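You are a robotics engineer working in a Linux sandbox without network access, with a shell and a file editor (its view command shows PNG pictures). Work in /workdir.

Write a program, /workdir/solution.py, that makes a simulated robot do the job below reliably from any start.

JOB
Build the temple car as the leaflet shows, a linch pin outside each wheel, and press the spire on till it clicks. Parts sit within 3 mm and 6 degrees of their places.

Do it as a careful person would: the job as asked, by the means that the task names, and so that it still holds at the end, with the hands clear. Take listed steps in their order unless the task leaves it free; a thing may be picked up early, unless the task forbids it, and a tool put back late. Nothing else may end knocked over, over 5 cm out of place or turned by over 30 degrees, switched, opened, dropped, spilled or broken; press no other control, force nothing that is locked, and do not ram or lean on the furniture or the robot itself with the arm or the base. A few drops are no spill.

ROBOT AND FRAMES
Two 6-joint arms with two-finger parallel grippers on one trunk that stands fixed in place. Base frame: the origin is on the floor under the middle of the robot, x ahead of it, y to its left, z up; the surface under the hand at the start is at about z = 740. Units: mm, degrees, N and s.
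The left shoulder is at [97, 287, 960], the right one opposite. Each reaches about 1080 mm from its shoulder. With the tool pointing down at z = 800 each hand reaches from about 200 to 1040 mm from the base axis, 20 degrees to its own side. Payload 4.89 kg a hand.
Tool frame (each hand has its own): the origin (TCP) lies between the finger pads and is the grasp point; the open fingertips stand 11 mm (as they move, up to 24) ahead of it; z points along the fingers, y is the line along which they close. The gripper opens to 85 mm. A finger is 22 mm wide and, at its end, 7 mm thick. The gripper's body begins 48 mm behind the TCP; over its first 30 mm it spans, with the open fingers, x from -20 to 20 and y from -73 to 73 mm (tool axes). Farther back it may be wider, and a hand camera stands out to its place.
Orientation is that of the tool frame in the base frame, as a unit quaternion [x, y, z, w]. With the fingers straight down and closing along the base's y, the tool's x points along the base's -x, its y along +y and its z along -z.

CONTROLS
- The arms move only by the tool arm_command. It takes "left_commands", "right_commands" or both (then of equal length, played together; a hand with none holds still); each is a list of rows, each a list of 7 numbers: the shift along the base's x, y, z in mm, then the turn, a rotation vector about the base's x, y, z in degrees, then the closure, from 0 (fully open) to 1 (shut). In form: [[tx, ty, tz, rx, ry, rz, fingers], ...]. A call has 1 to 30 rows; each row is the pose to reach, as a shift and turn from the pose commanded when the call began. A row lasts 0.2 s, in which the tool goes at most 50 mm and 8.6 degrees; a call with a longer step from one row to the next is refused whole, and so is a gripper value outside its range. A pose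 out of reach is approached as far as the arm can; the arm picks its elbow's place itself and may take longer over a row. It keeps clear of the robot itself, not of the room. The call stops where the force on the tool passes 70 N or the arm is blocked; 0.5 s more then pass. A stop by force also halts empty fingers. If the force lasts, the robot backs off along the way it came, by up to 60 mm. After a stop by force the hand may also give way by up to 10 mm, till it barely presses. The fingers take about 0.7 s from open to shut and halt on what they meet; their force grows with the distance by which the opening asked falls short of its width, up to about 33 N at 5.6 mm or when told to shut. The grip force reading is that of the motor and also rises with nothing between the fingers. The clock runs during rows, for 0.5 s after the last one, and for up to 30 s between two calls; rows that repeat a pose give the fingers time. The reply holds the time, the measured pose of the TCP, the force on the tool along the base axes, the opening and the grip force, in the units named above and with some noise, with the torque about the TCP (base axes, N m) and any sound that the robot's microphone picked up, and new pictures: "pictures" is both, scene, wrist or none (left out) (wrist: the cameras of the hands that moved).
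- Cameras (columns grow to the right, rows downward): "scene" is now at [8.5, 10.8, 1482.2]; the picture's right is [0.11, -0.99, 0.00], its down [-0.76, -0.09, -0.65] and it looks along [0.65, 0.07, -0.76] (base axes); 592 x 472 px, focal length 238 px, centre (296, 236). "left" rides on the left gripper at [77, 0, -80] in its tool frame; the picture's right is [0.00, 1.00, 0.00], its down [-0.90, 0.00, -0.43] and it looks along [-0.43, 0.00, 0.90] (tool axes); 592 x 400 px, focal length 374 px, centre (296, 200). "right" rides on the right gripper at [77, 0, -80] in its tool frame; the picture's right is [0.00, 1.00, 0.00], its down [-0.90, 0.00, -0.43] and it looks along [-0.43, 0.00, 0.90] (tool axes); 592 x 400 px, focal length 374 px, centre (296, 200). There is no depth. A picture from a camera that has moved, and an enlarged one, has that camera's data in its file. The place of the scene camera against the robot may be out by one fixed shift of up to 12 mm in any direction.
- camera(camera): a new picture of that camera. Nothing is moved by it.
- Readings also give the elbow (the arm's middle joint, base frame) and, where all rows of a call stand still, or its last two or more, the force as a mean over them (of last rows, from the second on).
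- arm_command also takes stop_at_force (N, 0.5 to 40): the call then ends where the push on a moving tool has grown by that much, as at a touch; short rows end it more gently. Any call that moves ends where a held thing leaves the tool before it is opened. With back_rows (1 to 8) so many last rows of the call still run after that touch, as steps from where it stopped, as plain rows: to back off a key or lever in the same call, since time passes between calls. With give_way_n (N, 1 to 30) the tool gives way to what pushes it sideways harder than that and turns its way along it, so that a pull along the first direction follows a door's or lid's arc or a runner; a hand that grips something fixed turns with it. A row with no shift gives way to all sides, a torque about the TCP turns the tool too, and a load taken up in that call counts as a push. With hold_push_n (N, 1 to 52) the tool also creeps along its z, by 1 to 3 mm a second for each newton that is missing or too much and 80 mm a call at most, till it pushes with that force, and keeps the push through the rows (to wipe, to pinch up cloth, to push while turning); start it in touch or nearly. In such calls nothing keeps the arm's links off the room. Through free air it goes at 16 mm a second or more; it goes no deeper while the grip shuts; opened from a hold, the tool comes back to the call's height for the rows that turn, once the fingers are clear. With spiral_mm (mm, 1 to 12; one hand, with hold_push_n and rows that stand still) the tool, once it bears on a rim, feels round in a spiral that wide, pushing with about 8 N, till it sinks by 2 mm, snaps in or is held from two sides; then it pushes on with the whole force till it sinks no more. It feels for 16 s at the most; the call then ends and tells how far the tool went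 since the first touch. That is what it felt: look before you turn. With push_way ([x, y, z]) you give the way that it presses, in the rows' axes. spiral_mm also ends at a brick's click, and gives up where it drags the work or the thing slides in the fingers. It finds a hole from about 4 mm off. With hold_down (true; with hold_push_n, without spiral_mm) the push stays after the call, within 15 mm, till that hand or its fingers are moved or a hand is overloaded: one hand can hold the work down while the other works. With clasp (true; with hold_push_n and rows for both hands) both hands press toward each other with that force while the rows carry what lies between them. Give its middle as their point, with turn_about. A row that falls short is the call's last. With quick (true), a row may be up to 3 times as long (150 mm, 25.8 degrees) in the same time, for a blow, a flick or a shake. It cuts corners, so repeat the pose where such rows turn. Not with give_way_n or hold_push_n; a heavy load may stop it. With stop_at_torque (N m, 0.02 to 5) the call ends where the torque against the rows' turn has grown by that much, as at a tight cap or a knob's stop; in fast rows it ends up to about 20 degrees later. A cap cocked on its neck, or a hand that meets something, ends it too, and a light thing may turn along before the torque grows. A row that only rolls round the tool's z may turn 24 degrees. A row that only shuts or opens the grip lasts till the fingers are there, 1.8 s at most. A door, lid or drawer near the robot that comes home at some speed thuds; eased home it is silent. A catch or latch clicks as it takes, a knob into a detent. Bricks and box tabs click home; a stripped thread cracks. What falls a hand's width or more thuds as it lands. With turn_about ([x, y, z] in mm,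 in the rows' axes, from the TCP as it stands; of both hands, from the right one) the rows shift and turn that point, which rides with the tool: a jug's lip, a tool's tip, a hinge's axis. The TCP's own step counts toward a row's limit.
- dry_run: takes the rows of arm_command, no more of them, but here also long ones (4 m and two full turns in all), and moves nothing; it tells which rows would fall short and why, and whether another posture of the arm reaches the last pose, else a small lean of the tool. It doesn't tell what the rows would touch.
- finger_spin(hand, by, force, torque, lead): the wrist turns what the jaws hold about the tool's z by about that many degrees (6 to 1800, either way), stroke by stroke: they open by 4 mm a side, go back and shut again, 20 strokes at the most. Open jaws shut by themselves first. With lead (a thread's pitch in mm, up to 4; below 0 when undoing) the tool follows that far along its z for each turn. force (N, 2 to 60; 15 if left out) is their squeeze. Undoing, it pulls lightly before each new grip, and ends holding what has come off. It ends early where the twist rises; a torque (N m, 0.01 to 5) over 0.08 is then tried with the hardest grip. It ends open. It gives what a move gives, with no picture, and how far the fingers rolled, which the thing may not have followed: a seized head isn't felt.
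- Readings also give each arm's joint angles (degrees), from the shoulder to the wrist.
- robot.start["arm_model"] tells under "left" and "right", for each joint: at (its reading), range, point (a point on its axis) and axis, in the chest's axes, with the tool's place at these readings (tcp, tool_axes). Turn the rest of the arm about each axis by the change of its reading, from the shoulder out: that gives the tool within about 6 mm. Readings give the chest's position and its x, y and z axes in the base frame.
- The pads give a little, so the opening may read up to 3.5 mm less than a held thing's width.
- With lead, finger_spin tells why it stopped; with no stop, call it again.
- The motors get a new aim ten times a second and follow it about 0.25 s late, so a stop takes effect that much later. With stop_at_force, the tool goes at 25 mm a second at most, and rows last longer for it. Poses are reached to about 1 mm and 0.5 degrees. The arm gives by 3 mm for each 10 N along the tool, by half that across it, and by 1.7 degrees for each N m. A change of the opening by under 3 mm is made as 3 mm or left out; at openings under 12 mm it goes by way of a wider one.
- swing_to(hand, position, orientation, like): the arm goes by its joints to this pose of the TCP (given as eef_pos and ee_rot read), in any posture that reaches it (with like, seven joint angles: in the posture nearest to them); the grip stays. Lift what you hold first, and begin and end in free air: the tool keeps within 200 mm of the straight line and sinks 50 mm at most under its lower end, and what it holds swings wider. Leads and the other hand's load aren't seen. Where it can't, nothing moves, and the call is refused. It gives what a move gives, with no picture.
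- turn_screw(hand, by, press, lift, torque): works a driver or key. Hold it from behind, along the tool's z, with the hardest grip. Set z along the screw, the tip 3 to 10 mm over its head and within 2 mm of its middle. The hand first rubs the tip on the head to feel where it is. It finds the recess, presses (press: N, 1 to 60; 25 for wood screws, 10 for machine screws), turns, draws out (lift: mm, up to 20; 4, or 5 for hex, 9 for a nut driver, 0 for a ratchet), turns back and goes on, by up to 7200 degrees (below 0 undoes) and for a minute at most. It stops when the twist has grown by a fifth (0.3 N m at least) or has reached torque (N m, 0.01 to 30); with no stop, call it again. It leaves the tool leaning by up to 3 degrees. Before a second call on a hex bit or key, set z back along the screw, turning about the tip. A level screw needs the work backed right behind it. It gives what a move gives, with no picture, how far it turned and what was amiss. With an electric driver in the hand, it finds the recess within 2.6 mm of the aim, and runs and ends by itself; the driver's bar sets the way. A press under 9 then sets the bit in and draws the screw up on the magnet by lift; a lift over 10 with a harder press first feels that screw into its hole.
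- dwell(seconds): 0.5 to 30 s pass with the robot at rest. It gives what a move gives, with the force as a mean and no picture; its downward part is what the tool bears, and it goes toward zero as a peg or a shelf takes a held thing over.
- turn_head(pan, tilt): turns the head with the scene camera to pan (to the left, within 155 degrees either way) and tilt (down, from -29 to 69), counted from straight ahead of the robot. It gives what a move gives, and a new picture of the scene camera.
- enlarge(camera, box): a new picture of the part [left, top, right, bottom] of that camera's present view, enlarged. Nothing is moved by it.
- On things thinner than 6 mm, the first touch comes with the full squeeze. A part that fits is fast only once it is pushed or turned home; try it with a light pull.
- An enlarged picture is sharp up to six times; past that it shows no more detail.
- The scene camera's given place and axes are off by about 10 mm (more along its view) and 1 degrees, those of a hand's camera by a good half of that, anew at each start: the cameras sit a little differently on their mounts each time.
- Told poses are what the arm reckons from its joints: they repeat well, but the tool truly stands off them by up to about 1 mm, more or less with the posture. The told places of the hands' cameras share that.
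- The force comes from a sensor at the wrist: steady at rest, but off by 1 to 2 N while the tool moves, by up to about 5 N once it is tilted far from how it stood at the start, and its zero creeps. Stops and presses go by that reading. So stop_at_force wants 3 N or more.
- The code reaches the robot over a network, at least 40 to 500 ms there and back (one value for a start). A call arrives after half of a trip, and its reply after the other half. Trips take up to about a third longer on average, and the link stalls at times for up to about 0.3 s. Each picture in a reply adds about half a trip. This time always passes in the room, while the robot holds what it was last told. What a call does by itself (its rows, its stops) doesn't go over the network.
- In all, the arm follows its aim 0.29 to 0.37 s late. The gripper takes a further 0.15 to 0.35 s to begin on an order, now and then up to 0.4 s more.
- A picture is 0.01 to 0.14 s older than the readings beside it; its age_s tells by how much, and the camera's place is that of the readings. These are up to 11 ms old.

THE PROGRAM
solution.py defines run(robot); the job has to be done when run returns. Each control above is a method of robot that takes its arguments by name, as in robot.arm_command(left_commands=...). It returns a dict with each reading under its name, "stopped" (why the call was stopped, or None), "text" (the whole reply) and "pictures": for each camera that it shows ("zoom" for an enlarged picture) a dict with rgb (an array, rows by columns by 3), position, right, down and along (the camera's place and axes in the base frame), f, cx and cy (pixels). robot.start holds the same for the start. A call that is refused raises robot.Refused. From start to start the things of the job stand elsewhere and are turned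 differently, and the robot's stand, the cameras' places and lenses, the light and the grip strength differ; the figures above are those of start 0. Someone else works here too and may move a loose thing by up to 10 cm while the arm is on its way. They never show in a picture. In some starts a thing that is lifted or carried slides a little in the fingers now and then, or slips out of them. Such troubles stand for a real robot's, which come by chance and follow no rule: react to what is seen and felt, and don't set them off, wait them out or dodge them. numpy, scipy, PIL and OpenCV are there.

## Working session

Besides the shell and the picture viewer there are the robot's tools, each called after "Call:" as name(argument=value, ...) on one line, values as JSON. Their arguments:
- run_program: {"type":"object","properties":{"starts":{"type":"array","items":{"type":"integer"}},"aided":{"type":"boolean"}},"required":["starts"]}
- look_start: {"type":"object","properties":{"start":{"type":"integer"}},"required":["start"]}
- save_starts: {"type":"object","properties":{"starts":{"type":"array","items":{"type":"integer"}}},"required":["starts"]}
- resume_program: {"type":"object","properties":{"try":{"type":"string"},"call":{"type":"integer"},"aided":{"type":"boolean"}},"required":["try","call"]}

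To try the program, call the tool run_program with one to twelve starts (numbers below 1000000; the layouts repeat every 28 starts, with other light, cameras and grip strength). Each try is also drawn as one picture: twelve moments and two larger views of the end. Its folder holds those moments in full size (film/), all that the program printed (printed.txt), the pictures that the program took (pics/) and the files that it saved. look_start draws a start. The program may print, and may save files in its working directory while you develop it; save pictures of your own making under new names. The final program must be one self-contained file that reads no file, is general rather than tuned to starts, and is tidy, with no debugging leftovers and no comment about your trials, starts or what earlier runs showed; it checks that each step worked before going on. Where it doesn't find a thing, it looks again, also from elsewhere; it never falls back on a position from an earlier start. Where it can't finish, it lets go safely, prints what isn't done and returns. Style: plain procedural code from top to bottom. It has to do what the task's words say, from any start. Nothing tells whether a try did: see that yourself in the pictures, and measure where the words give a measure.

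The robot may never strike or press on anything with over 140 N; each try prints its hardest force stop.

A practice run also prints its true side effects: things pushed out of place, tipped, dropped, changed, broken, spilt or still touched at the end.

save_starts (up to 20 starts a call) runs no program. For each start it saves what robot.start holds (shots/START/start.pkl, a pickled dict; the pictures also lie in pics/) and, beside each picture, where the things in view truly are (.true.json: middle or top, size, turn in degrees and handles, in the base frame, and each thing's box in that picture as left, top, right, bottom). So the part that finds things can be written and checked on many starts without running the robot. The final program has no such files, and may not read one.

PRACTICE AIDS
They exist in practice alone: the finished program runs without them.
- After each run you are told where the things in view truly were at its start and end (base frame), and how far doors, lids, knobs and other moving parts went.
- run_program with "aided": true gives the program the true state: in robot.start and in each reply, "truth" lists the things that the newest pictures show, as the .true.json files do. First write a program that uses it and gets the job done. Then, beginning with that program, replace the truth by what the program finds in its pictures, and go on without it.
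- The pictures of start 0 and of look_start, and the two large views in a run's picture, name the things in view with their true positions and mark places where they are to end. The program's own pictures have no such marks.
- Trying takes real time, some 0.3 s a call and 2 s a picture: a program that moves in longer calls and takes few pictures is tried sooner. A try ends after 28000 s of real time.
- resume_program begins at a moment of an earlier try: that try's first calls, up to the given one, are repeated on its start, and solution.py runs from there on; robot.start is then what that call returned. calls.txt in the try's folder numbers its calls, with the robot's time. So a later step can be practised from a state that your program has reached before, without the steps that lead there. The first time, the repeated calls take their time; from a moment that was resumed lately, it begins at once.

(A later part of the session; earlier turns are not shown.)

```bash
cd /workdir/dev; cat src/70_handling.py
```

```text
# ---------------------------------------------------------------- picking up, putting down, handing over

HOVER = 85.0
LEANS = (0, 15, -15, 28, -28)


def obstacles(near, without=()):
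    """The things around a place, their surface points, and which thing each point belongs to."""
    things = [t for t in S.things if t not in without and t.state != 'held']
    clouds = [cloud([t], near, 330 if t.name == 'leaflet' or t.T[2, 3] > S.table.z + 60 else 230) for t in things]
    return Bag(things=things, points=np.concatenate(clouds),
               owner=np.repeat(np.arange(len(things)), [len(c) for c in clouds]))


def assess(hand, poses, blocks, around, least=1.5):
    """What it costs to use the room of these blocks at the first pose, and the loose things in the way; or None."""
    arms = [solve_arm(hand, T) for T in poses]
    if not all(reaches(hand, T) for T in poses) or abs(arms[0].joints[5] - arms[-1].joints[5]) > 90:
        return None
    gaps = block_gaps(blocks, apply(inverse(poses[0]), around.points))
    in_way = [around.things[k] for k in np.unique(around.owner[gaps < least])]
    if any(t.state != 'loose' for t in in_way) or arm_gap(hand, poses[0], around.points[::5]) < 12:
        return None
    spare = min(np.minimum(arm.joints - JOINT_LOW, JOINT_HIGH - arm.joints).min() for arm in arms)
    twist = abs(arms[0].joints[5] - solve_arm(hand, S.aim[hand]).joints[5])
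    gap, stretch = gaps.min(initial=40), ramp(arms[0].joints[2], 60, 15)
    return Bag(hand=hand, T=poses[0], in_way=in_way, gap=gap,
               cost=10 * len(in_way) + 12 / (1 + max(least, gap)) + 3 / (1 + spare) + stretch + twist / 250)


def spins_for(T, tool_z, rolls=(0,), step=15):
    """Turns about a part's z: all round for a tool along that axis, else those that bring the fingers down."""
    if abs(tool_z[2]) > 0.5:
        return [(spin, 0) for spin in range(0, 360, step)]
    return [(heading(-T[2, :3]) - heading(tool_z) + roll, roll) for roll in rolls]


def nominal_hold(name, lean=0):
    """How a part sits in the fingers for mounting."""
    held = GRIPS[name][0]
    return inverse(contact(held, lean) @ shift(0, 0, held.depth - fingertip(held.width)))


def opening_for(width, slack=11):
    return min(FULL_OPENING, max(width + slack, 13))


def free_pushes(thing, length):
    """The level shifts of this length along which a thing stays clear of the others, each with the gap at its end."""
    own, around = thinned(cloud([thing]), 3), obstacles(middle(thing), [thing]).points
    low = cKDTree(np.r_[around[around[:, 2] < own[:, 2].max() + 2], [-1e4 * Z]])

    def gap(points, most):
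        return min(most, low.query(points, distance_upper_bound=most)[0].min())

    least = gap(own, 3) - 1.2
    for course in range(0, 360, 15):
        push = length * turn('z', course)[:3, 0]
        if all(gap(own + share * push, 3) > least for share in (0.15, 0.4, 0.7, 1)):
            yield push, gap(own[::5] + push, 40)


def way_out(thing):
    """How a thing has to be drawn along the table before it can be lifted past the car; None if there is no way."""
    above, own = cKDTree(cloud(car_parts())[:, :2]), thinned(cloud([thing]) * (1, 1, 0), 2)[:, :2]

    def gap(push):
        return above.query(own + push[:2], distance_upper_bound=20)[0].min()

    if footing(thing) > S.table.z or gap(np.zeros(3)) > 1.5:
        return np.zeros(3)
    for length in (12, 25, 45):
        pushes = [push for push, _ in free_pushes(thing, length) if gap(push) > 4]
        if pushes:
            return max(pushes, key=gap)
    return None


def grasps(thing, hand, uses, leans=(0,)):
    """Workable ways for a hand to pick a thing up with a grip of these uses, the best first."""
    around, draw, found = obstacles(middle(thing), [thing]), way_out(thing), []
    for lean in [] if draw is None else leans:
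        if any(option.cost < 3 + abs(lean) / 7 for option in found):
            break
        step = 15 if not lean else 90 if thing.name == 'canopy' else 30
        for T in [thing.T, thing.T @ turn('x', 180)][:1 + (thing.name == 'wheel')]:
            for held in [g for g in GRIPS[thing.name] if g.use in uses]:
                for spin, roll in spins_for(T, held.frame[:3, 2], (0, 12, -12, 25, -25), step):
                    C = T @ turn('z', spin) @ contact(held, lean)
                    option = angle(C[:3, 2], -Z) < held.slant and grasp_at(thing, hand, held, C, around, draw)
                    if option:
                        option.hold, option.lean = inverse(option.T) @ T, lean
                        hidden = apply(option.hold, thing.shape.centre)[0] < -8
                        option.cost += abs(lean) / 7 + abs(roll) / 12 + 1.5 * (held.use == 'spare') + 0.5 * hidden
                        option.cost += 1.5 * sum(distance(option.T, F) < 15 and turned(option.T, F) < 50
                                                 for F in S.failed_grasps)
                        found.append(option)
    return sorted(found, key=lambda option: option.cost)


def grasp_at(thing, hand, held, C, around, draw):
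    """The grasp at a contact frame, as deep and as wide open as the table and the neighbours allow."""
    if not reaches(hand, C @ shift(0, 0, held.depth - fingertip(held.width)), -3):
        return None
    best, floor = None, footing(thing)
    for slack in (11, 7):
        opening = opening_for(held.width, slack)
        fingers = finger_blocks(held.width + 2.5, opening)
        corners = block_corners(hand_blocks(held.width + 2.5, opening))
        for less in np.arange(0, max(held.depth - 2.4, 0.1), 0.5):
            T = C @ shift(0, 0, held.depth - less - fingertip(held.width))
            if apply(T, corners)[:, 2].min() > floor + 1.4 \
                    and block_gap(fingers, apply(inverse(T) @ thing.T, thing.shape.skin)) > 0.2:
                blocks = swept(hand_blocks(held.width, opening), -HOVER * Z)
                option = assess(hand, [T, T @ shift(0, 0, -HOVER)], swept(blocks, draw @ T[:3, :3]), around)
                if option and (best is None or option.cost + 0.6 < best.cost):
                    best = option
                    best.cost += 0.2 * less + 0.6 * (slack < 11)
                    best.thing, best.grip, best.opening, best.draw = thing, held, opening, draw
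                if option or floor == S.table.z:
                    break
        if best and best.gap > 6:
            break
    return best


def holds(hand):
    """Whether the fingers are still on the thing that they took."""
    return S.held[hand] is not None and abs(width_of(hand) + 1 - S.held[hand].width) < 3.5


def require_hold(hand):
    if not holds(hand):
        raise Trouble('the %s has slipped out of the fingers' % S.held[hand].name)


def check_load(hand, eye=None):
    """Measures how the held thing sits in the fingers, with their own camera or the other one. False if it is amiss."""
    thing, eye = S.held[hand], eye or hand
    require_hold(hand)
    corners = block_corners(load_blocks(thing.hold, thing.shape) + (-9, -5, -5, 9, 5, 12, 0))
    view = look(eye, apply(tool(hand), corners))
    require_hold(hand)
    if eye != hand:
        view.fingers.append(fingers_at(hand, tool(hand)))
    frame, others = view.tool if eye == hand else tool(hand), [t for t in S.things if t is not thing]
    thing.T = frame @ thing.hold
    if len(visible_edges(view, thing, others).points) < 35:
        return True
    down = -frame[2, :3] * (1, 0, 1)
    prior = stiffness([0.7 + 2 * abs(down[0]), 0.5 + (eye != hand), 2.5], [0.5, 2, 2], frame[:3, :3])
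    best = fit(thing, [view], prior, others, (4, 2, 1, 0.6))
    slides = [(shift(far * way), 0.7, 0.55) for far in (5, 10, 16) for way in [down, Z][:1 + int(down[2] < 0.9)]]
    slides += [(about(18 * Z, turn('y', a)), 0.4, 0.65) for a in (10, -10, 22, -22)]
    slides += [(shift(far * X), 0.4, 0.65) for far in (5, -5)]
    for slide, poor, needed in slides:
        if best.share < poor:
            rival = fit(Bag(shape=thing.shape, T=frame @ slide @ thing.hold), [view], prior, others, (4, 2, 1, 0.6))
            if rival.share > max(needed, best.share + 0.12) and rival.share * rival.count > best.share * best.count:
                best = rival
    TRACE('load', hand, eye, thing.name, 'share', best.share, best.count, 'moved', (middle(best) - middle(thing)) @ frame[:3, :3], np.degrees(rotation_vector(best.T @ inverse(thing.T))) @ frame[:3, :3], 'w', width_of(hand))
    slid = np.linalg.norm(middle(best) - middle(thing)) > 2.2
    sure = 0 if slid or eye != hand else thing.sure
    if best.share > max(0.33, sure - 0.18):
        thing.T, thing.hold, thing.sure = best.T, inverse(frame) @ best.T, max(best.share, sure)
    return best.share > 0.33


def close_on(hand, thing, hold, width):
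    """Shuts the fingers on a thing; on a wide one at first only a little, so that a miss wedges nothing."""
    least = width - 8 if width > 20 else 0
    set_fingers(hand, least)
    felt = width_of(hand)
    if abs(felt + 1 - width) > 3.5:
        set_fingers(hand, opening_for(max(felt, width)))
        if felt < least + 1 and thing.state == 'loose' and thing.tries > 1:
            lose(thing)
        raise Trouble('the fingers shut to %.0f mm on the %s' % (felt, thing.name))
    thing.state, thing.hold, thing.width, thing.sure = 'held', hold, felt + 1, 0
    S.held[hand], S.opening[hand] = thing, 0.0


def let_go(hand, state, slack=9, rise=60):
    """Opens the fingers and draws them back."""
    thing, S.held[hand] = S.held[hand], None
    thing.state = state
    set_fingers(hand, opening_for(width_of(hand), slack))
    glide(hand, S.aim[hand] @ shift(0, 0, -rise), 12, 1)


def pick(option):
    """Goes to a thing, looks at it again and picks it up. Tells whether it was still as planned."""
    hand, thing = option.hand, option.thing
    for _ in range(3):
        travel(hand, option.T @ shift(0, 0, -HOVER), option.opening)
        look_below(hand, middle(thing))
        options = [o for o in grasps(thing, hand, (option.grip.use,), (option.lean,)) if not o.in_way]
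        if not options or thing not in S.things:
            return False
        hover = option.T
        option = min(options, key=lambda o: o.cost + turned(o.T, hover) / 30)
        if distance(option.T, hover) < 15 and turned(option.T, hover) < 17:
            break
    TRACE('pick', hand, thing.name, middle(thing).round(1), option.grip.use, 'gap', option.gap, 'open', option.opening, 'yaw', heading(option.T[:3, 0]), 'slant', angle(option.T[:3, 2], -Z))
    thing.tries += 1
    S.failed_grasps.append(option.T)
    S.opening[hand] = option.opening
    if feel(hand, [option.T @ shift(0, 0, -55), option.T], 5) and distance(tool(hand), option.T) > 2:
        raise Trouble('the fingers met something on the way to the %s' % thing.name)
    close_on(hand, thing, option.hold, option.grip.width)
    if option.draw.any():
        feel(hand, [shift(option.draw + 0.5 * Z) @ S.aim[hand]], 6, 3)
    for _ in range(2):
        glide(hand, raised(hand, S.aim[hand], S.aim[hand][2, 3] + 40), 8)
        if check_load(hand):
            S.failed_grasps.pop()
            return True
    raise Trouble('the %s is not seen in the fingers' % thing.name)


def free_places(thing, radius, hand, also_for):
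    """Places on the table with room around them, outside the car's site and in reach; the best first."""
    grid = np.stack(np.meshgrid(np.arange(400, 950, 15.0), np.arange(-620, 621, 20.0), [S.table.z]), -1).reshape(-1, 3)
    grid = grid[on_table(grid, radius + 25)]
    heights = {h: (130, 20) if h == also_for else (130,) for h in HANDS}
    able = {h: np.array([all(reaches(h, shift(place + z * Z) @ downward(180), 8) for z in heights[h])
                         for place in grid]) for h in HANDS}
    taken = thinned(cloud([t for t in S.things if t is not thing]) * (1, 1, 0))
    space = cKDTree(taken[:, :2]).query(grid[:, :2])[0] - radius
    clear = cKDTree(site_points()[:, :2]).query(grid[:, :2])[0] - radius
    cost = np.linalg.norm(grid - middle(thing), axis=1) / 150 + 4 * ramp(space, 45, 10) + ramp(clear, 40, 10)
    cost += 2 * ~on_table(grid, 90)
    cost += 0.7 * sum(np.linalg.norm((grid - used)[:, :2], axis=1) < 40 for used in S.used_places)
    if also_for:
        cost += ~able[also_for] * np.linalg.norm(grid - shoulder(also_for), axis=1) / 25
    return [grid[k] for k in np.argsort(cost) if able[hand][k] and space[k] > 10 and clear[k] > 5]


def rest_tilt(name, T):
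    """Of the tilts at which a thing rests as it should, the one nearest to that of T."""
    now = angle(T[:3, 2], Z)
    return min([tilt for tilt, _ in RESTS[name]] + [180] * (name == 'wheel'), key=lambda tilt: abs(tilt - now))


def come_to_rest(name, T):
    """The pose in which a thing that is let go on the table at T comes to rest."""
    tilt = rest_tilt(name, T)
    return resting(name, tilt, heading(T[:3, 2] if tilt % 180 else T[:3, 0]), apply(T, SHAPES[name].centre), S.table.z)


def usable(name, T, hands):
    """Whether one of the hands could take a thing for mounting after it was let go at T."""
    rested = new_thing(name, come_to_rest(name, T))
    return any(not o.in_way for hand in hands for o in grasps(rested, hand, ('mount', 'give'))[:1])


def set_down_pose(hand, also_for):
    """A pose for the held thing at a free place: at rest, or else so that it topples to rest."""
    thing = S.held[hand]
    hands = hand_blocks(thing.width - 1, opening_for(thing.width))
    margins = np.repeat([1] * 8 + [10] * (len(hands) - 8), 8)
    postures = []
    for lean in np.arange(-60, 61, 1.5):
        R = downward(0, lean) @ shift(-apply(thing.hold, thing.shape.centre))
        skin = apply(R @ thing.hold, thing.shape.skin)
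        lowest = min(skin[:, 2].min(), (apply(R, block_corners(hands))[:, 2] - margins).min())
        miss = abs(angle((R @ thing.hold)[:3, 2], Z) - rest_tilt(thing.name, R @ thing.hold))
        postures.append(Bag(R=shift(0, 0, -lowest) @ R, lean=lean, radius=np.hypot(*skin.T[:2]).max(),
                            cost=miss + (skin[:, 2].min() - lowest) / 2 + abs(lean - 1) / 10))
    for limit in (60, 45, 0):
        posture, found = min((p for p in postures if abs(p.lean) <= limit), key=lambda p: p.cost), []
        for place in free_places(thing, posture.radius, hand, also_for)[:400]:
            if any(np.linalg.norm((T[:3, 3] - place)[:2]) < 35 for T in found):
                continue
            around = obstacles(place)
            poses = [shift(place) @ turn('z', yaw) @ posture.R for yaw in range(0, 360, 30)]
            options = [assess(hand, [T, T @ shift(0, 0, -HOVER)], swept(hands, -HOVER * Z), around, 6) for T in poses]
            for option in sorted((o for o in options if o and not o.in_way), key=lambda o: o.cost)[:4:3]:
                found.append(option.T @ thing.hold)
                if usable(thing.name, found[-1], [also_for] if also_for else HANDS):
                    return found[-1]
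            if len(found) > 40:
                break
        if found:
            return found[0]
    raise Trouble('there is no free place for the %s' % thing.name)


def put_down(hand, also_for=None):
    """Sets the held thing down at a free place, if need be one that another hand reaches too."""
    thing = S.held[hand]
    place = set_down_pose(hand, also_for)
    TRACE('put down', thing.name, place[:3, 3])
    travel(hand, shift(0, 0, 45) @ place @ inverse(thing.hold))
    check_load(hand)
    T = place @ inverse(thing.hold)
    if not feel(hand, [shift(0, 0, 5) @ T], 4):
        feel(hand, [shift(0, 0, -0.5) @ T], 3, 2)
    require_hold(hand)
    thing.T = come_to_rest(thing.name, thing.T)
    S.used_places.append(middle(thing))
    let_go(hand, 'loose')
    look_below(hand, middle(thing), 60)


def shove_from(thing, hand, R, push, around):
    """The shut fingers, with axes R, set down behind a thing so that they can push it this way; or None."""
    own, way = thinned(cloud([thing]), 2.5), unit(push)
    fingers, descent = finger_blocks(0), swept(hand_blocks(0), -HOVER * Z)
    height = footing(thing) + 2.5 - apply(R, block_corners(fingers))[:, 2].min()
    steps = np.outer(np.linspace(0, 1, 5), push @ R[:3, :3])
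    blocks = np.concatenate([descent] + [hand_blocks(0) + np.r_[step, step, 0] for step in steps])
    for aside in (0, 7, -7, 13, -13):
        T = shift(*(middle(thing) + aside * np.cross(Z, way) - apply(R, fingertip(0) * Z))[:2], height) @ R
        if reaches(hand, T) and block_gap(fingers, apply(inverse(T), own)) == 0:
            while block_gap(descent, apply(inverse(T), own)) < 3:
                T = shift(-2 * way) @ T
            option = assess(hand, [T, T @ shift(0, 0, -HOVER), shift(push) @ T], blocks, around)
            if option:
                option.cost += abs(aside) / 6
                option.thing, option.push = thing, push
                return option
    return None


def best_shove(thing):
    """The best way to push a thing further into the open, away from the car, or into reach; or None."""
    around, centre, plans, best = obstacles(middle(thing), [thing]), middle(thing), [], None
    off_car = (centre - middle(S.body)) * (1, 1, 0)
    for (push, gap), hand in product(free_pushes(thing, 43), HANDS):
        if not on_table(centre + push, 25):
            continue
        out = (centre - shoulder(hand)) * (1, 1, 0)
        gain = gap / 8 - push @ unit(out) / 6 * (np.linalg.norm(out) > 860)
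        gain += push @ unit(off_car) / 10 * (np.linalg.norm(off_car) < 200)
        plans += [(slant / 15 - gain, hand, R, push) for slant in (0, 25, 42) for yaw in range(0, 360, 90)
                  for R in [outward(hand, centre, slant) @ downward(heading(push) + yaw)]
                  if reaches(hand, shift(centre - push / 3) @ R @ shift(0, 0, -fingertip(0)))]
    for cost, hand, R, push in sorted(plans, key=lambda plan: plan[0])[thing.tries % 3::3]:
        if best and cost + 2.5 > best.cost:
            break
        option = shove_from(thing, hand, R, push, around)
        if option and (best is None or option.cost + cost < best.cost):
            best = option
            best.cost += cost
    return best


def shove(option):
    """Looks at a thing again and pushes it over the table with the shut fingers."""
    hand, thing = option.hand, option.thing
    travel(hand, option.T @ shift(0, 0, -HOVER), 30)
    planned, car = middle(thing), S.body.T
    look_below(hand, planned)
    if thing not in S.things or np.linalg.norm(middle(thing) - planned) > 5 or distance(S.body.T, car) > 1.5:
        return
    hover = option.T
    option = shove_from(thing, hand, pose(hover[:3, :3]), option.push, obstacles(middle(thing), [thing]))
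    if not option or option.in_way or distance(option.T, hover) > 15:
        return
    TRACE('shove', hand, thing.name, planned, option.push)
    thing.tries += 1
    set_fingers(hand, 0)
    if not feel(hand, [option.T @ shift(0, 0, -55), option.T], 5):
        feel(hand, [shift(option.push) @ option.T], 6)
    travelled = (tool(hand) - option.T)[:3, 3] * (1, 1, 0)
    feel(hand, [shift(-0.08 * option.push) @ S.aim[hand]], 8)
    glide(hand, S.aim[hand] @ shift(0, 0, -HOVER), 12, 1)
    set_fingers(hand, 50)
    thing.T = shift(travelled) @ thing.T
    look_below(hand, middle(thing))


def move_aside(thing, also_for=None, waiting=()):
    """Takes a thing to a free place with any grip, or shoves it; but first moves what is in the way of that."""
    options = [o for hand in HANDS for o in grasps(thing, hand, ('mount', 'give', 'spare'), LEANS)[:1]]
    if all(set(o.in_way) & set(waiting) for o in options) or thing.tries % 4 == 3:
        options = [o for o in [best_shove(thing)] if o] or options
    TRACE('move aside', thing.name, middle(thing).round(), len(options))
    if not options or len(waiting) > 2 or thing.tries % 6 == 5:
        thing.tries, thing.stuck, S.ready = thing.tries + 1, footing(thing) == S.table.z, False
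        raise Trouble('the %s cannot be got at where it lies' % thing.name)
    option = min(options, key=lambda o: o.cost - 6 * (o.hand == also_for) + 20 * bool(set(o.in_way) & set(waiting)))
    if option.in_way:
        move_aside(min(option.in_way, key=lambda t: t.tries), None, (*waiting, thing))
    elif hasattr(option, 'push'):
        shove(option)
    elif pick(option):
        put_down(option.hand, also_for)


def meeting_places():
    """Places between the hands for passing a thing on; first the low ones, well off the car and the table's edge."""
    car = cKDTree(cloud([S.body])[::9, :2])

    def cost(p):
        return (p[2] / 40 + abs(p[1]) / 200 + abs(p[0] - 600) / 200
                + 2 * ramp(car.query(p[:2])[0], 70, 20) + 1.5 * (not on_table(p, 110)))

    places = [np.array([x, y, S.table.z + z])
              for z in (70, 100, 135, 180, 240) for x in range(460, 800, 55) for y in range(-270, 271, 60)]
    return sorted((p for p in places if on_table(p, 50)), key=cost)


def plan_meeting(giver):
    """The poses of both hands in which the other one can take the held thing by its mounting grip."""
    thing, taker = S.held[giver], other(giver)
    held = GRIPS[thing.name][0]
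    opening = opening_for(held.width, 14)
    giving = swept(hand_blocks(thing.width - 1, opening_for(thing.width)), -50 * Z)
    taking = swept(hand_blocks(held.width, opening), -60 * Z)
    giver_skin = skin_points(Bag(lathes=[], blocks=giving), 3)
    across = heading(apply(inverse(thing.hold), Y) - inverse(thing.hold)[:3, 3])
    pairs = []
    for flip in [np.eye(4), turn('x', 180)][:1 + (thing.name == 'wheel')]:
        for spin in range(0, 360, 90):
            part = thing.hold @ turn('z', across + spin) @ flip
            depths = [part @ inverse(nominal_hold(thing.name)) @ shift(0, 0, -less) for less in (0, 1, 2, 3)]
            gaps = [min(3, block_gap(taking, apply(inverse(M), giver_skin))) for M in depths]
            if max(gaps) > 1.5:
                M = depths[np.argmax(gaps)]
                pairs.append((M, inverse(M) @ part))
    points = thinned(cloud([t for t in S.things if t is not thing]), 10)
    for place in meeting_places():
        found = []
        for M, hold in pairs:
            down, over = unit(Z + M[:3, 2]), unit(Z - M[:3, 2])
            for yaw in (0, 25, -25):
                level = np.c_[-side(giver) * Y, -Z, side(giver) * X]
                G = pose(turn('z', yaw)[:3, :3] @ level @ np.c_[over, down, np.cross(over, down)].T)
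                G = shift(place - apply(G @ thing.hold, thing.shape.centre)) @ G
                poses = [(giver, G, giving), (taker, G @ M, taking)]
                if all(reaches(h, P, 8) for h, T, _ in poses for P in (T, T @ shift(0, 0, -60))) \
                        and all(room(h, T, blocks, points) > 22 for h, T, blocks in poses):
                    twist = abs(solve_arm(taker, G @ M).joints[5]) / 200
                    found.append(Bag(giver=G, taker=G @ M, hold=hold, opening=opening, cost=abs(yaw) / 25 + twist))
        if found:
            return min(found, key=lambda meeting: meeting.cost)
    raise Trouble('there is no room to hand the %s over' % thing.name)


def hand_over(giver):
    """Turns the held thing for mounting, by passing it to the other hand."""
    thing, taker = S.held[giver], other(giver)
    meeting = plan_meeting(giver)
    TRACE('meeting', giver, meeting.giver[:3, 3].round(), meeting.giver[:3, 0], meeting.taker[:3, 0])
    relative = inverse(meeting.giver @ thing.hold) @ meeting.taker
    travel(giver, meeting.giver)
    check_load(giver)
    travel(taker, thing.T @ relative @ shift(0, 0, -60), meeting.opening, alone=False)
    check_load(giver, taker)
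    goal = thing.T @ relative
    if feel(taker, [goal @ shift(0, 0, -35), goal], 5) and distance(tool(taker), goal) > 2.5:
        raise Trouble('the hands met while handing the %s over' % thing.name)
    close_on(taker, thing, meeting.hold, GRIPS[thing.name][0].width)
    let_go(giver, 'held', 11, 50)
    check_load(taker)
```

```bash
cd /workdir/dev; cat src/80_mounting.py src/90_job.py
```

```text
# ---------------------------------------------------------------- mounting the parts

# The offsets at which a part is tried in its place; the car and the grip are looked at again before each group.
HOLE_SEARCH = [[(0, 0)], [(0, 0), *ring(1.5, 0, 2)[0][:, :2]], ring(2.9, 0, 1.5)[0][:, :2]]
WHEEL_SEARCH = [[aside] for aside in ((0, 0), (0, 0), (1.2, 0), (-1.2, 0))]


def seat_of(slot):
    """Where a part belongs; those on the mast follow the canopy as it really sits."""
    canopy = next(s for s in S.slots if s.name == 'canopy')
    if slot.name in ON_MAST and canopy.part:
        return canopy.part.T @ inverse(canopy.seat) @ slot.seat
    return S.body.T @ slot.seat


def placings(hand, slot, hold):
    """All workable ways for a hand to put a part, held like this, into its place; the best first."""
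    seat, shape, found = seat_of(slot), SHAPES[slot.name], []
    to_tool, width = inverse(hold), GRIPS[slot.name][0].width
    around = obstacles(seat[:3, 3], named('canopy', 'mounted') if slot.name in ON_MAST else [])
    out = hold[:3, 2] * (slot.stroke + 12)
    hands = hand_blocks(width, opening_for(width, 9))
    blocks = np.r_[swept(hands, out), swept(hands, -60 * Z)]
    path = np.concatenate([apply(seat @ shift(0, 0, z), shape.skin) for z in np.arange(0, slot.stroke + 13, 9)])
    on_path = [t for t in neighbours(Bag(shape=shape, T=seat), slot.stroke) if t.state in ('loose', 'fixed')
               and cKDTree(path).query(cloud([t]), distance_upper_bound=3.5)[0].min() < 3.5]
    if any(t.state == 'fixed' for t in on_path):
        return []
    for spin, roll in spins_for(seat, to_tool[:3, 2], (0, 10, -10), 90 if slot.name == 'canopy' else 15):
        T = seat @ turn('z', spin) @ to_tool
        option = assess(hand, [T, T @ shift(out), T @ shift(0, 0, -60)], blocks, around, 0.8)
        if option:
            option.in_way = list(dict.fromkeys(option.in_way + on_path))
            option.cost += abs(roll) / 8 + 10 * len(on_path)
            option.slot, option.spin = slot, spin
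            found.append(option)
    return sorted(found, key=lambda option: option.cost)


def best_placing(hand, name, hold):
    options = [o for slot in S.slots if slot.name == name and not slot.part for o in placings(hand, slot, hold)[:1]]
    return min(options, key=lambda option: option.cost, default=None)


def fetch(name):
    """Does the next thing that brings a part of this name toward a hand that can mount it."""
    if not named(name):
        return search(name)
    plans, mounters = [], []
    for lean in (0,) if name in ('wheel', 'pin') else LEANS:
        if plans:
            break
        placing = {hand: best_placing(hand, name, nominal_hold(name, lean)) for hand in HANDS}
        mounters += sorted((hand for hand in HANDS if placing[hand]), key=lambda hand: placing[hand].cost)
        for thing in named(name):
            for hand in HANDS:
                for use, mounter in [('mount', hand), ('give', other(hand))][:1 if lean else 2]:
                    for option in grasps(thing, hand, (use,), (lean,))[:1] if placing[mounter] else []:
                        switch = distance(S.aim[hand], rest_pose(hand)) < 10
                        cost = option.cost + placing[mounter].cost + 2 * (thing.tries - thing.share)
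                        plans.append((cost + 3 * (use == 'give') + 0.5 * switch, option, placing[mounter]))
    if not mounters:
        S.ready = False
        raise Trouble('no hand can get at the place of the %s' % name)
    if not plans:
        thing = min(named(name), key=lambda t: (t.tries + (t.share < 0.6), middle(t)[0]))
        direct = abs(thing.T[2, 2]) < 0.7 if name == 'wheel' else thing.T[2, 2] > 0.7
        return move_aside(thing, mounters[0] if direct else other(mounters[0]))
    _, option, place = min(plans, key=lambda plan: plan[0])
    in_way = option.in_way + [t for t in place.in_way if t is not option.thing]
    if in_way:
        return move_aside(in_way[0])
    if pick(option) and option.grip.use == 'give':
        hand_over(option.hand)


def follow_up(views, name, near=None, within=150):
    """Looks closely, from three sides, where the views show stray colours of a part, till one is found."""
    count, half = len(S.things), SHAPES[name].radius + 30
    for place in suspects(views, name, near, within)[:3]:
        TRACE('suspect', name, place.round())
        box = place + block_corners(block((-half, half), (-half, half), (0, half), PLAIN)[None])
        close = [look(hand, box) for hand in go_around(place + 15 * Z, 260)]
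        discover(close, [name], place, 60)
        if len(S.things) == count:
            discover_perched(close, name, place)
        if len(S.things) > count:
            return


def search_car(name):
    """Looks whether a part has dropped into one of its places, onto the car or close beside it."""
    views = views_of_car()
    for slot in [slot for slot in S.slots if slot.name == name and not slot.part]:
        slot.part = new_thing(name, seat_of(slot))
        if short_of(name) and locate(views, slot):
            slot.part.state, slot.felt = 'mounted', False
            S.things.append(slot.part)
        else:
            slot.part = None
    if short_of(name):
        discover(views, [name], middle(S.body), 200)
    if short_of(name):
        follow_up(views, name, middle(S.body), 200)


def search_near(thing):
    """Looks for a thing around the place where it was last known."""
    name, place, views, known = thing.name, np.r_[middle(thing)[:2], S.table.z + 15], [], list(S.things)
    for far, within in ((300, 150), (430, 300)):
        if short_of(name):
            views.append(view_of(nearer_hand(place), place, far))
            review(views[-1], place, within)
            S.things = [t for t in S.things if t in known or t.name != name or t.share > 0.5]
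    if short_of(name) and np.linalg.norm((place - middle(S.body))[:2]) < 150:
        search_car(name)
    if short_of(name):
        follow_up(views, name, place, 200)
    if short_of(name):
        search(name)


def search(name):
    """Looks for a part that is not on the list: over the whole table, then all round the car."""
    views = survey()
    if short_of(name):
        follow_up(views, name)
    if short_of(name):
        search_car(name)
    if short_of(name) and not named(name):
        raise Trouble('no %s is to be seen on the table' % name)


def sight_car(hand, T):
    """Looks at the car past the held part, with the tool's axes as at T."""
    R, thing, best = pose(T[:3, :3]), S.held[hand], None
    target = (named('canopy', 'mounted') + [S.body])[0]
    blocks, points = blocks_of(hand), thinned(surroundings(hand))
    lens = Bag(**vars(S.lens[hand]))
    for far in (230, 290, 360):
        for aside, up in ((0, 0.25), (0.42, 0.15), (-0.42, 0.15), (0.3, 0.3), (-0.3, 0.3)):
            P = shift(apply(target.T, (0, 0, 50)) - apply(R @ CAMERA, np.array([aside, -up, 1]) * far)) @ R
            if reaches(hand, P, 2) and room(hand, P, blocks, points) > 25:
                lens.T, lens.fingers = P @ CAMERA, [fingers_at(hand, P)]
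                others = [t for t in car_parts() if t is not target]
                edges = visible_edges(lens, target, others + [Bag(shape=thing.shape, T=P @ thing.hold)])
                score = len(edges.points) / far * (1 - abs(aside) / 3)
                if best is None or score > best[0]:
                    best = score, P
    if best is not None:
        travel(hand, best[1])
    view = look(hand) if best is not None else view_of(hand, middle(S.body), 300)
    keep_track(hand, view)
    return view


def replan(option):
    """The placing nearest to a planned one that suits how the part now sits in the fingers."""
    options = [o for o in placings(option.hand, option.slot, S.held[option.hand].hold) if not o.in_way]
    return min(options, key=lambda o: o.cost + turned(o.T, option.T) / 30, default=None)


def standing_out(slot, thing):
    return apply(inverse(seat_of(slot)), thing.T[:3, 3])[2]


def insert(option, aside):
    """Feeds the held part into its place, set off by `aside`. Tells whether it went in; if not, it backs out."""
    hand, slot = option.hand, option.slot
    thing, rest = S.held[hand], force_on(hand)

    def at(out):
        return seat_of(slot) @ shift(*(slot.relief + aside), out) @ turn('z', option.spin) @ inverse(thing.hold)

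    stops = [at(slot.stroke + 6), at(slot.stroke + 2)]
    if slot.name == 'wheel':
        # The car slides away sooner than a force stop acts, so the push is read at rest, part of the way in.
        met = feel(hand, stops + [at(slot.stroke - 14)], 4)
        push = (force_on(hand) - rest) @ seat_of(slot)[:3, :3]
        slot.relief = slot.relief + np.clip(0.35 * push[:2], -1, 1)
        TRACE('wheel stage', met, push)
        if not met and push[2] < 1.6:
            feel(hand, [at(slot.stroke - 16), at(0)], 4)
    else:
        feel(hand, stops + [at(4 if slot.name == 'green tier' else 0)], 4, 3 if slot.stroke < 30 else 5)
    TRACE('insert', slot.name, aside, 'out', standing_out(slot, thing), 'at', apply(inverse(seat_of(slot)), thing.T[:3, 3])[:2], 'F', force_on(hand) - rest)
    if standing_out(slot, thing) < slot.stroke - (24 if slot.name == 'wheel' else 5) or not holds(hand):
        thing.seat, slot.part, slot.felt = inverse(S.body.T) @ thing.T, thing, holds(hand)
        let_go(hand, 'mounted', 9, 75)
        return True
    glide(hand, at(slot.stroke + 8), 5)
    return False


def locate(views, slot):
    """Fits the part of a place to views. Tells whether it is there; None if too little of it shows."""
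    thing, seat = slot.part, seat_of(slot)
    others = [t for t in S.things if t is not thing]
    spin = turn('z', heading((inverse(seat) @ thing.T)[:3, 0]))
    guided = stiffness([0.6, 0.6, 4], [1, 1, 2], seat[:3, :3]), (3, 1.5, 0.8)
    askew = stiffness([4, 4, 6], [10, 10, 5], seat[:3, :3]), (8, 5, 3, 1.5, 0.8)
    trials = [(out, guided) for out in (0, *np.arange(standing_out(slot, thing), 3, -6), *np.arange(6, slot.stroke, 6))]
    best = None
    for out, (prior, stages) in trials + [(slot.stroke - less, askew) for less in (0, 9)]:
        found = fit(Bag(shape=thing.shape, T=seat @ shift(0, 0, out) @ spin), views, prior, others, stages)
        for_it, shown = sum((evidence(view, found, others) for view in views), np.zeros(2))
        if out == 0 and (shown < 60 or found.count < 12):
            return None
        agreement, aside = for_it / max(shown, 60), np.hypot(*apply(inverse(seat), found.T[:3, 3])[:2])
        found.score = found.share + agreement
        if prior is askew[0]:
            there = found.share > 0.7 and agreement > 0.4 and aside < 10
        else:
            there = aside < 3 and (convincing(agreement, found.share) or agreement > 0.1 and found.share > 0.75)
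        if there and (best is None or found.score > best.score + 0.15):
            best = found
        if best and best.score > 1.25:
            break
    TRACE('seated', slot.name, S.slots.index(slot), best and 'share %.2f n %d score %.2f at %s tilt %.1f' % (best.share, best.count, best.score, apply(inverse(seat), best.T[:3, 3]), angle(best.T[:3, 2], seat[:3, 2])))
    if best:
        thing.T, thing.seat, slot.seen = best.T, inverse(S.body.T) @ best.T, True
    return best is not None


def views_of_car():
    """Slanting views of the car from sides far apart, each set right by the body that it shows."""
    top, views = max(middle(t)[2] for t in car_parts()), []
    for hand in go_around(np.r_[S.body.T[:2, 3], (S.table.z + top) / 2], 230 + 0.7 * (top - S.table.z)):
        view, before = look(hand), S.body.T
        if keep_track(hand, view):
            if views and distance(S.body.T, before) < 4:
                view.T = before @ inverse(S.body.T) @ view.T
                place_body(before)
            views.append(view)
    return views


def regrip(slot):
    """Takes a part that is on the car in the fingers again. Gives the placing that seats it; None if they cannot."""
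    thing, seat = slot.part, seat_of(slot)
    out, width = standing_out(slot, thing), GRIPS[slot.name][0].width
    thing.state = 'held'
    options = [(o.cost + abs(lean) / 7, o) for hand, lean in product(HANDS, LEANS)
               for o in placings(hand, slot, nominal_hold(slot.name, lean))[:1] if not o.in_way]
    thing.state = 'mounted'
    if not options:
        return None
    option = min(options, key=lambda pair: pair[0])[1]
    hand, T = option.hand, shift(out * seat[:3, 2]) @ option.T
    if barely_in(slot):
        T = shift(thing.T[:3, 3]) @ swing(seat[:3, 2], thing.T[:3, 2]) @ shift(-seat[:3, 3]) @ option.T
    TRACE('regrip', slot.name, out)
    travel(hand, T @ shift(0, 0, -60), opening_for(width, 9))
    if feel(hand, [T], 5):
        glide(hand, S.aim[hand] @ shift(0, 0, -60), 12, 1)
        return None
    close_on(hand, thing, inverse(T) @ thing.T, width)
    return option


def barely_in(slot):
    return standing_out(slot, slot.part) > 0.6 * slot.stroke


def take_off(slot):
    """Draws a part out of its place and sets it down on the table."""
    way = (slot.stroke + 12 - standing_out(slot, slot.part)) * seat_of(slot)[:3, 2]
    option = regrip(slot)
    if not option:
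        raise Trouble('the %s cannot be taken off again' % slot.name)
    slot.part = None
    S.inspected.clear()
    feel(option.hand, [shift(way) @ S.aim[option.hand]], 10, 3)
    put_down(option.hand)


def reseat(slot):
    """Takes a part that stands out of its place in the fingers again and pushes it home."""
    thing, option = slot.part, regrip(slot)
    if option:
        feel(option.hand, [option.T], 4 if slot.name == 'wheel' else 12, 3)
        thing.seat = inverse(S.body.T) @ thing.T
        let_go(option.hand, 'mounted', 9, 75)


def sits_well(slot):
    leeway = 2.5 if slot.name == 'wheel' else 2.8
    return standing_out(slot, slot.part) < leeway and angle(slot.part.T[:3, 2], seat_of(slot)[:3, 2]) < 5.5


def look_closely(slot):
    """Looks at one place from nearby, from several sides if need be. Tells whether its part shows there."""
    outside = heading(S.body.T[:3, :3] @ (slot.seat[:3, 3] + 1e-3 * X))
    for yaw in outside + np.array([-30, 30, -75, 75]):
        hands = sorted(HANDS, key=lambda h: -distance(S.aim[h], rest_pose(h)))
        spots = [(hand, vantage(hand, middle(slot.part), yaw, far, -15)) for far in (220, 300) for hand in hands]
        hand, T = next((pair for pair in spots if pair[1] is not None), spots[0])
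        if T is not None:
            travel(hand, T, FULL_OPENING)
            poses = [seat_of(slot) @ shift(0, 0, out) for out in (-5, slot.stroke)]
            points = np.concatenate([apply(P, slot.part.shape.skin) for P in poses])
            if keep_track(hand, look(hand)) and locate([look(hand, points)], slot):
                return True
    return False


def lies_elsewhere(name):
    """Whether more parts of a name lie about than there are free places for."""
    survey()
    if count_over(name) < 1:
        views = views_of_car()
        discover(views, [name], middle(S.body), 200)
        if count_over(name) < 1:
            follow_up(views, name, middle(S.body), 200)
    return count_over(name) > 0


def require_part(slot):
    """Looks closely at a place, and frees it if its part is not there."""
    slot.seen = look_closely(slot)
    if not slot.seen and (not slot.felt or lies_elsewhere(slot.name)):
        lose(slot.part)
        slot.part = None
        raise Trouble('the %s is not in its place' % slot.name)


def settle(slot):
    """Sees to a doubtful place: a part that stands out is pushed home, or taken off if it is barely in."""
    for last in (False, False, True):
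        require_part(slot)
        if last or not slot.seen or sits_well(slot):
            return
        if barely_in(slot):
            take_off(slot)
            raise Trouble('the %s was barely in its place' % slot.name)
        reseat(slot)


def inspect(slots):
    """Looks at these places from several sides, and sees to the doubtful ones."""
    views = views_of_car()
    for slot in [slot for slot in slots if locate(views, slot) is False or not sits_well(slot)]:
        settle(slot)


def mount(hand):
    """Puts the held part into a free place of its kind, feeling round for the hole, and checks that it sits there."""
    thing, falls = S.held[hand], S.falls
    option = best_placing(hand, thing.name, thing.hold)
    for slot in S.slots:
        slot.relief = np.zeros(2)
    for asides in WHEEL_SEARCH if thing.name == 'wheel' else HOLE_SEARCH:
        if option and not option.in_way:
            review(sight_car(hand, option.T), option.T[:3, 3], 90)
            option = replan(option)
        if option and not option.in_way:
            TRACE('mount', hand, thing.name, S.slots.index(option.slot), 'gap', option.gap, 'yaw', heading(option.T[:3, 0]))
            travel(hand, shift((option.slot.stroke + 12) * seat_of(option.slot)[:3, 2]) @ option.T)
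            check_load(hand)
            option = replan(option)
        if not option or option.in_way:
            return put_down(hand, other(hand))
        if any(insert(option, aside) for aside in asides):
            view = look(hand)
            if not (keep_track(hand, view) and locate([view], option.slot) and sits_well(option.slot)):
                settle(option.slot)
            return
        if S.falls > falls:
            raise Trouble('something fell as the %s was put in' % thing.name)
    raise Trouble('the %s does not go into its place' % thing.name)


def press_spire():
    """Presses on the spire's tip with one of the shut fingers, harder and harder till it clicks."""
    slot = S.slots[-1]
    tip = seat_of(slot)[:3, 3] + (SHAPES['spire'].skin[:, 2].max() + 2) * Z
    around = obstacles(tip, [slot.part])
    options = [assess(hand, [T, shift(0, 0, 50) @ T], hand_blocks(0), around) for hand in HANDS
               for yaw in range(0, 360, 30) for T in [shift(tip) @ downward(yaw) @ shift(0, 3.5, -fingertip(0))]]
    options = [o for o in options if o]
    if not options:
        raise Trouble('no hand can get over the spire')
    option = min(options, key=lambda o: o.cost + distance(o.T, S.aim[o.hand]) / 200)
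    hand = option.hand
    travel(hand, shift(0, 0, 30) @ option.T, 0)
    if feel(hand, [shift(0, 0, 8) @ option.T, shift(0, 0, -6) @ option.T], 4, 2.5):
        for force in (15, 24, 33, 42, 52, 52):
            if not S.clicked:
                play({hand: [S.aim[hand]] * 8}, 0, hold_push_n=force)
                TRACE('press', force, tool(hand)[2, 3] - option.T[2, 3], force_on(hand), S.clicked)
    glide(hand, shift(0, 0, 80) @ S.aim[hand], 8)
    if not S.clicked:
        raise Trouble('the spire has not clicked')
# ---------------------------------------------------------------- the job

def recover():
    """After a trouble: writes off what has left the fingers, backs off, sets down the rest, and checks the car."""
    if S.held['left'] and S.held['left'] is S.held['right']:
        S.held['left' if holds('right') else 'right'] = None
    for slot in S.slots:
        if slot.part and slot.part.state == 'held':
            slot.part = None
    for hand in HANDS:
        thing = S.held[hand]
        if thing and not holds(hand):
            S.held[hand] = None
            lose(thing)
    for hand in sorted(HANDS, key=lambda h: S.held[h] is not None):
        if not S.held[hand]:
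            S.opening[hand] = max(S.opening[hand], opening_for(width_of(hand), 0))
        if room(hand, S.aim[hand], blocks_of(hand), surroundings(hand)) < 25:
            back = S.aim[hand] @ shift(0, 0, -50)
            feel(hand, [back if reaches(hand, back, -4) else shift(0, 0, 40) @ S.aim[hand]], 12)
    for hand in HANDS:
        if S.held[hand]:
            put_down(hand)
    if all(S.calibrated.values()):
        sight_body(min(HANDS, key=lambda hand: distance(S.aim[hand], S.body.T)))


def get_ready():
    """Finds the body, calibrates both cameras on it, lists the parts and makes room."""
    if not S.body:
        rest_both()
        find_body()
        S.body = named('body')[0]
        S.body.state = 'base'
    first = nearer_hand(middle(S.body))
    for hand in (first, other(first)):
        if not S.calibrated[hand]:
            calibrate(hand)
    if not S.surveys:
        survey()
    prepare_site()
    S.ready = True


def next_step():
    """Does the next thing that the leaflet asks for. Tells whether the job is done."""
    count = next((k for k, slot in enumerate(S.slots) if not slot.part), len(S.slots))
    name = S.slots[count].name if count < len(S.slots) else None
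    roof = [slot for slot in S.slots if slot.part and slot.name in ('canopy', *ON_MAST)]
    TRACE('== step', name)
    if S.lost:
        search_near(S.lost.pop())
    elif not S.ready:
        get_ready()
    elif name is None and not S.clicked:
        press_spire()
    elif name in ('pin', 'canopy', None) and name not in S.inspected:
        inspect([slot for slot in S.slots[:count] if not (roof and slot.name in ('urn', 'pillar'))])
        S.inspected.add(name)
    elif name == 'green tier' and name not in S.inspected:
        for slot in S.slots:
            if slot.name == 'pillar':
                require_part(slot)
        S.inspected.add(name)
    elif name is None:
        return True
    elif roof and S.slots.index(roof[-1]) > count and not S.clicked:
        take_off(roof[-1])
    else:
        fetch(name)
        for hand in HANDS:
            if S.held[hand]:
                mount(hand)
    return False


def stand_clear():
    """Lets go of whatever is still held, as low as it can, and takes both hands out of the way."""
    for step in (recover, recover, let_go_anywhere, rest_both):
        try:
            step()
        except (Trouble, S.robot.Refused, ValueError) as trouble:
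            print('While standing clear:', trouble)


def let_go_anywhere():
    for hand in HANDS:
        if S.held[hand]:
            drop = apply(S.held[hand].T, S.held[hand].shape.skin)[:, 2].min() - S.table.z
            feel(hand, [shift(0, 0, -drop) @ S.aim[hand]], 4)
            let_go(hand, 'loose')


def report():
    missing = ['%s not mounted' % slot.name for slot in S.slots if not slot.part]
    missing += ['%s put in but not seen there' % slot.name for slot in S.slots if slot.part and not slot.seen]
    missing += ['%s not sitting right' % slot.name for slot in S.slots if slot.part and not sits_well(slot)]
    if not S.clicked:
        missing.append('spire not clicked')
    print('Not done: ' + '; '.join(missing) if missing else 'The temple car is built and its spire has clicked.')


def run(robot):
    begin(robot)
    most, idle, setbacks, troubled = 0, 0, 0, False
    while idle < 30 and setbacks < 9:
        try:
            if troubled:
                recover()
            troubled = False
            if next_step():
                break
        except (Trouble, robot.Refused, ValueError) as trouble:
            TRACE('TROUBLE', trouble, '' if isinstance(trouble, Trouble) else traceback.format_exc())
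            print('Setback:', trouble)
            setbacks, troubled = setbacks + 1, True
        idle += 1
        if sum(slot.part is not None for slot in S.slots) > most:
            most, idle, setbacks = most + 1, 0, 0
    if troubled or any(S.held.values()):
        stand_clear()
    else:
        rest_both()
    report()
```

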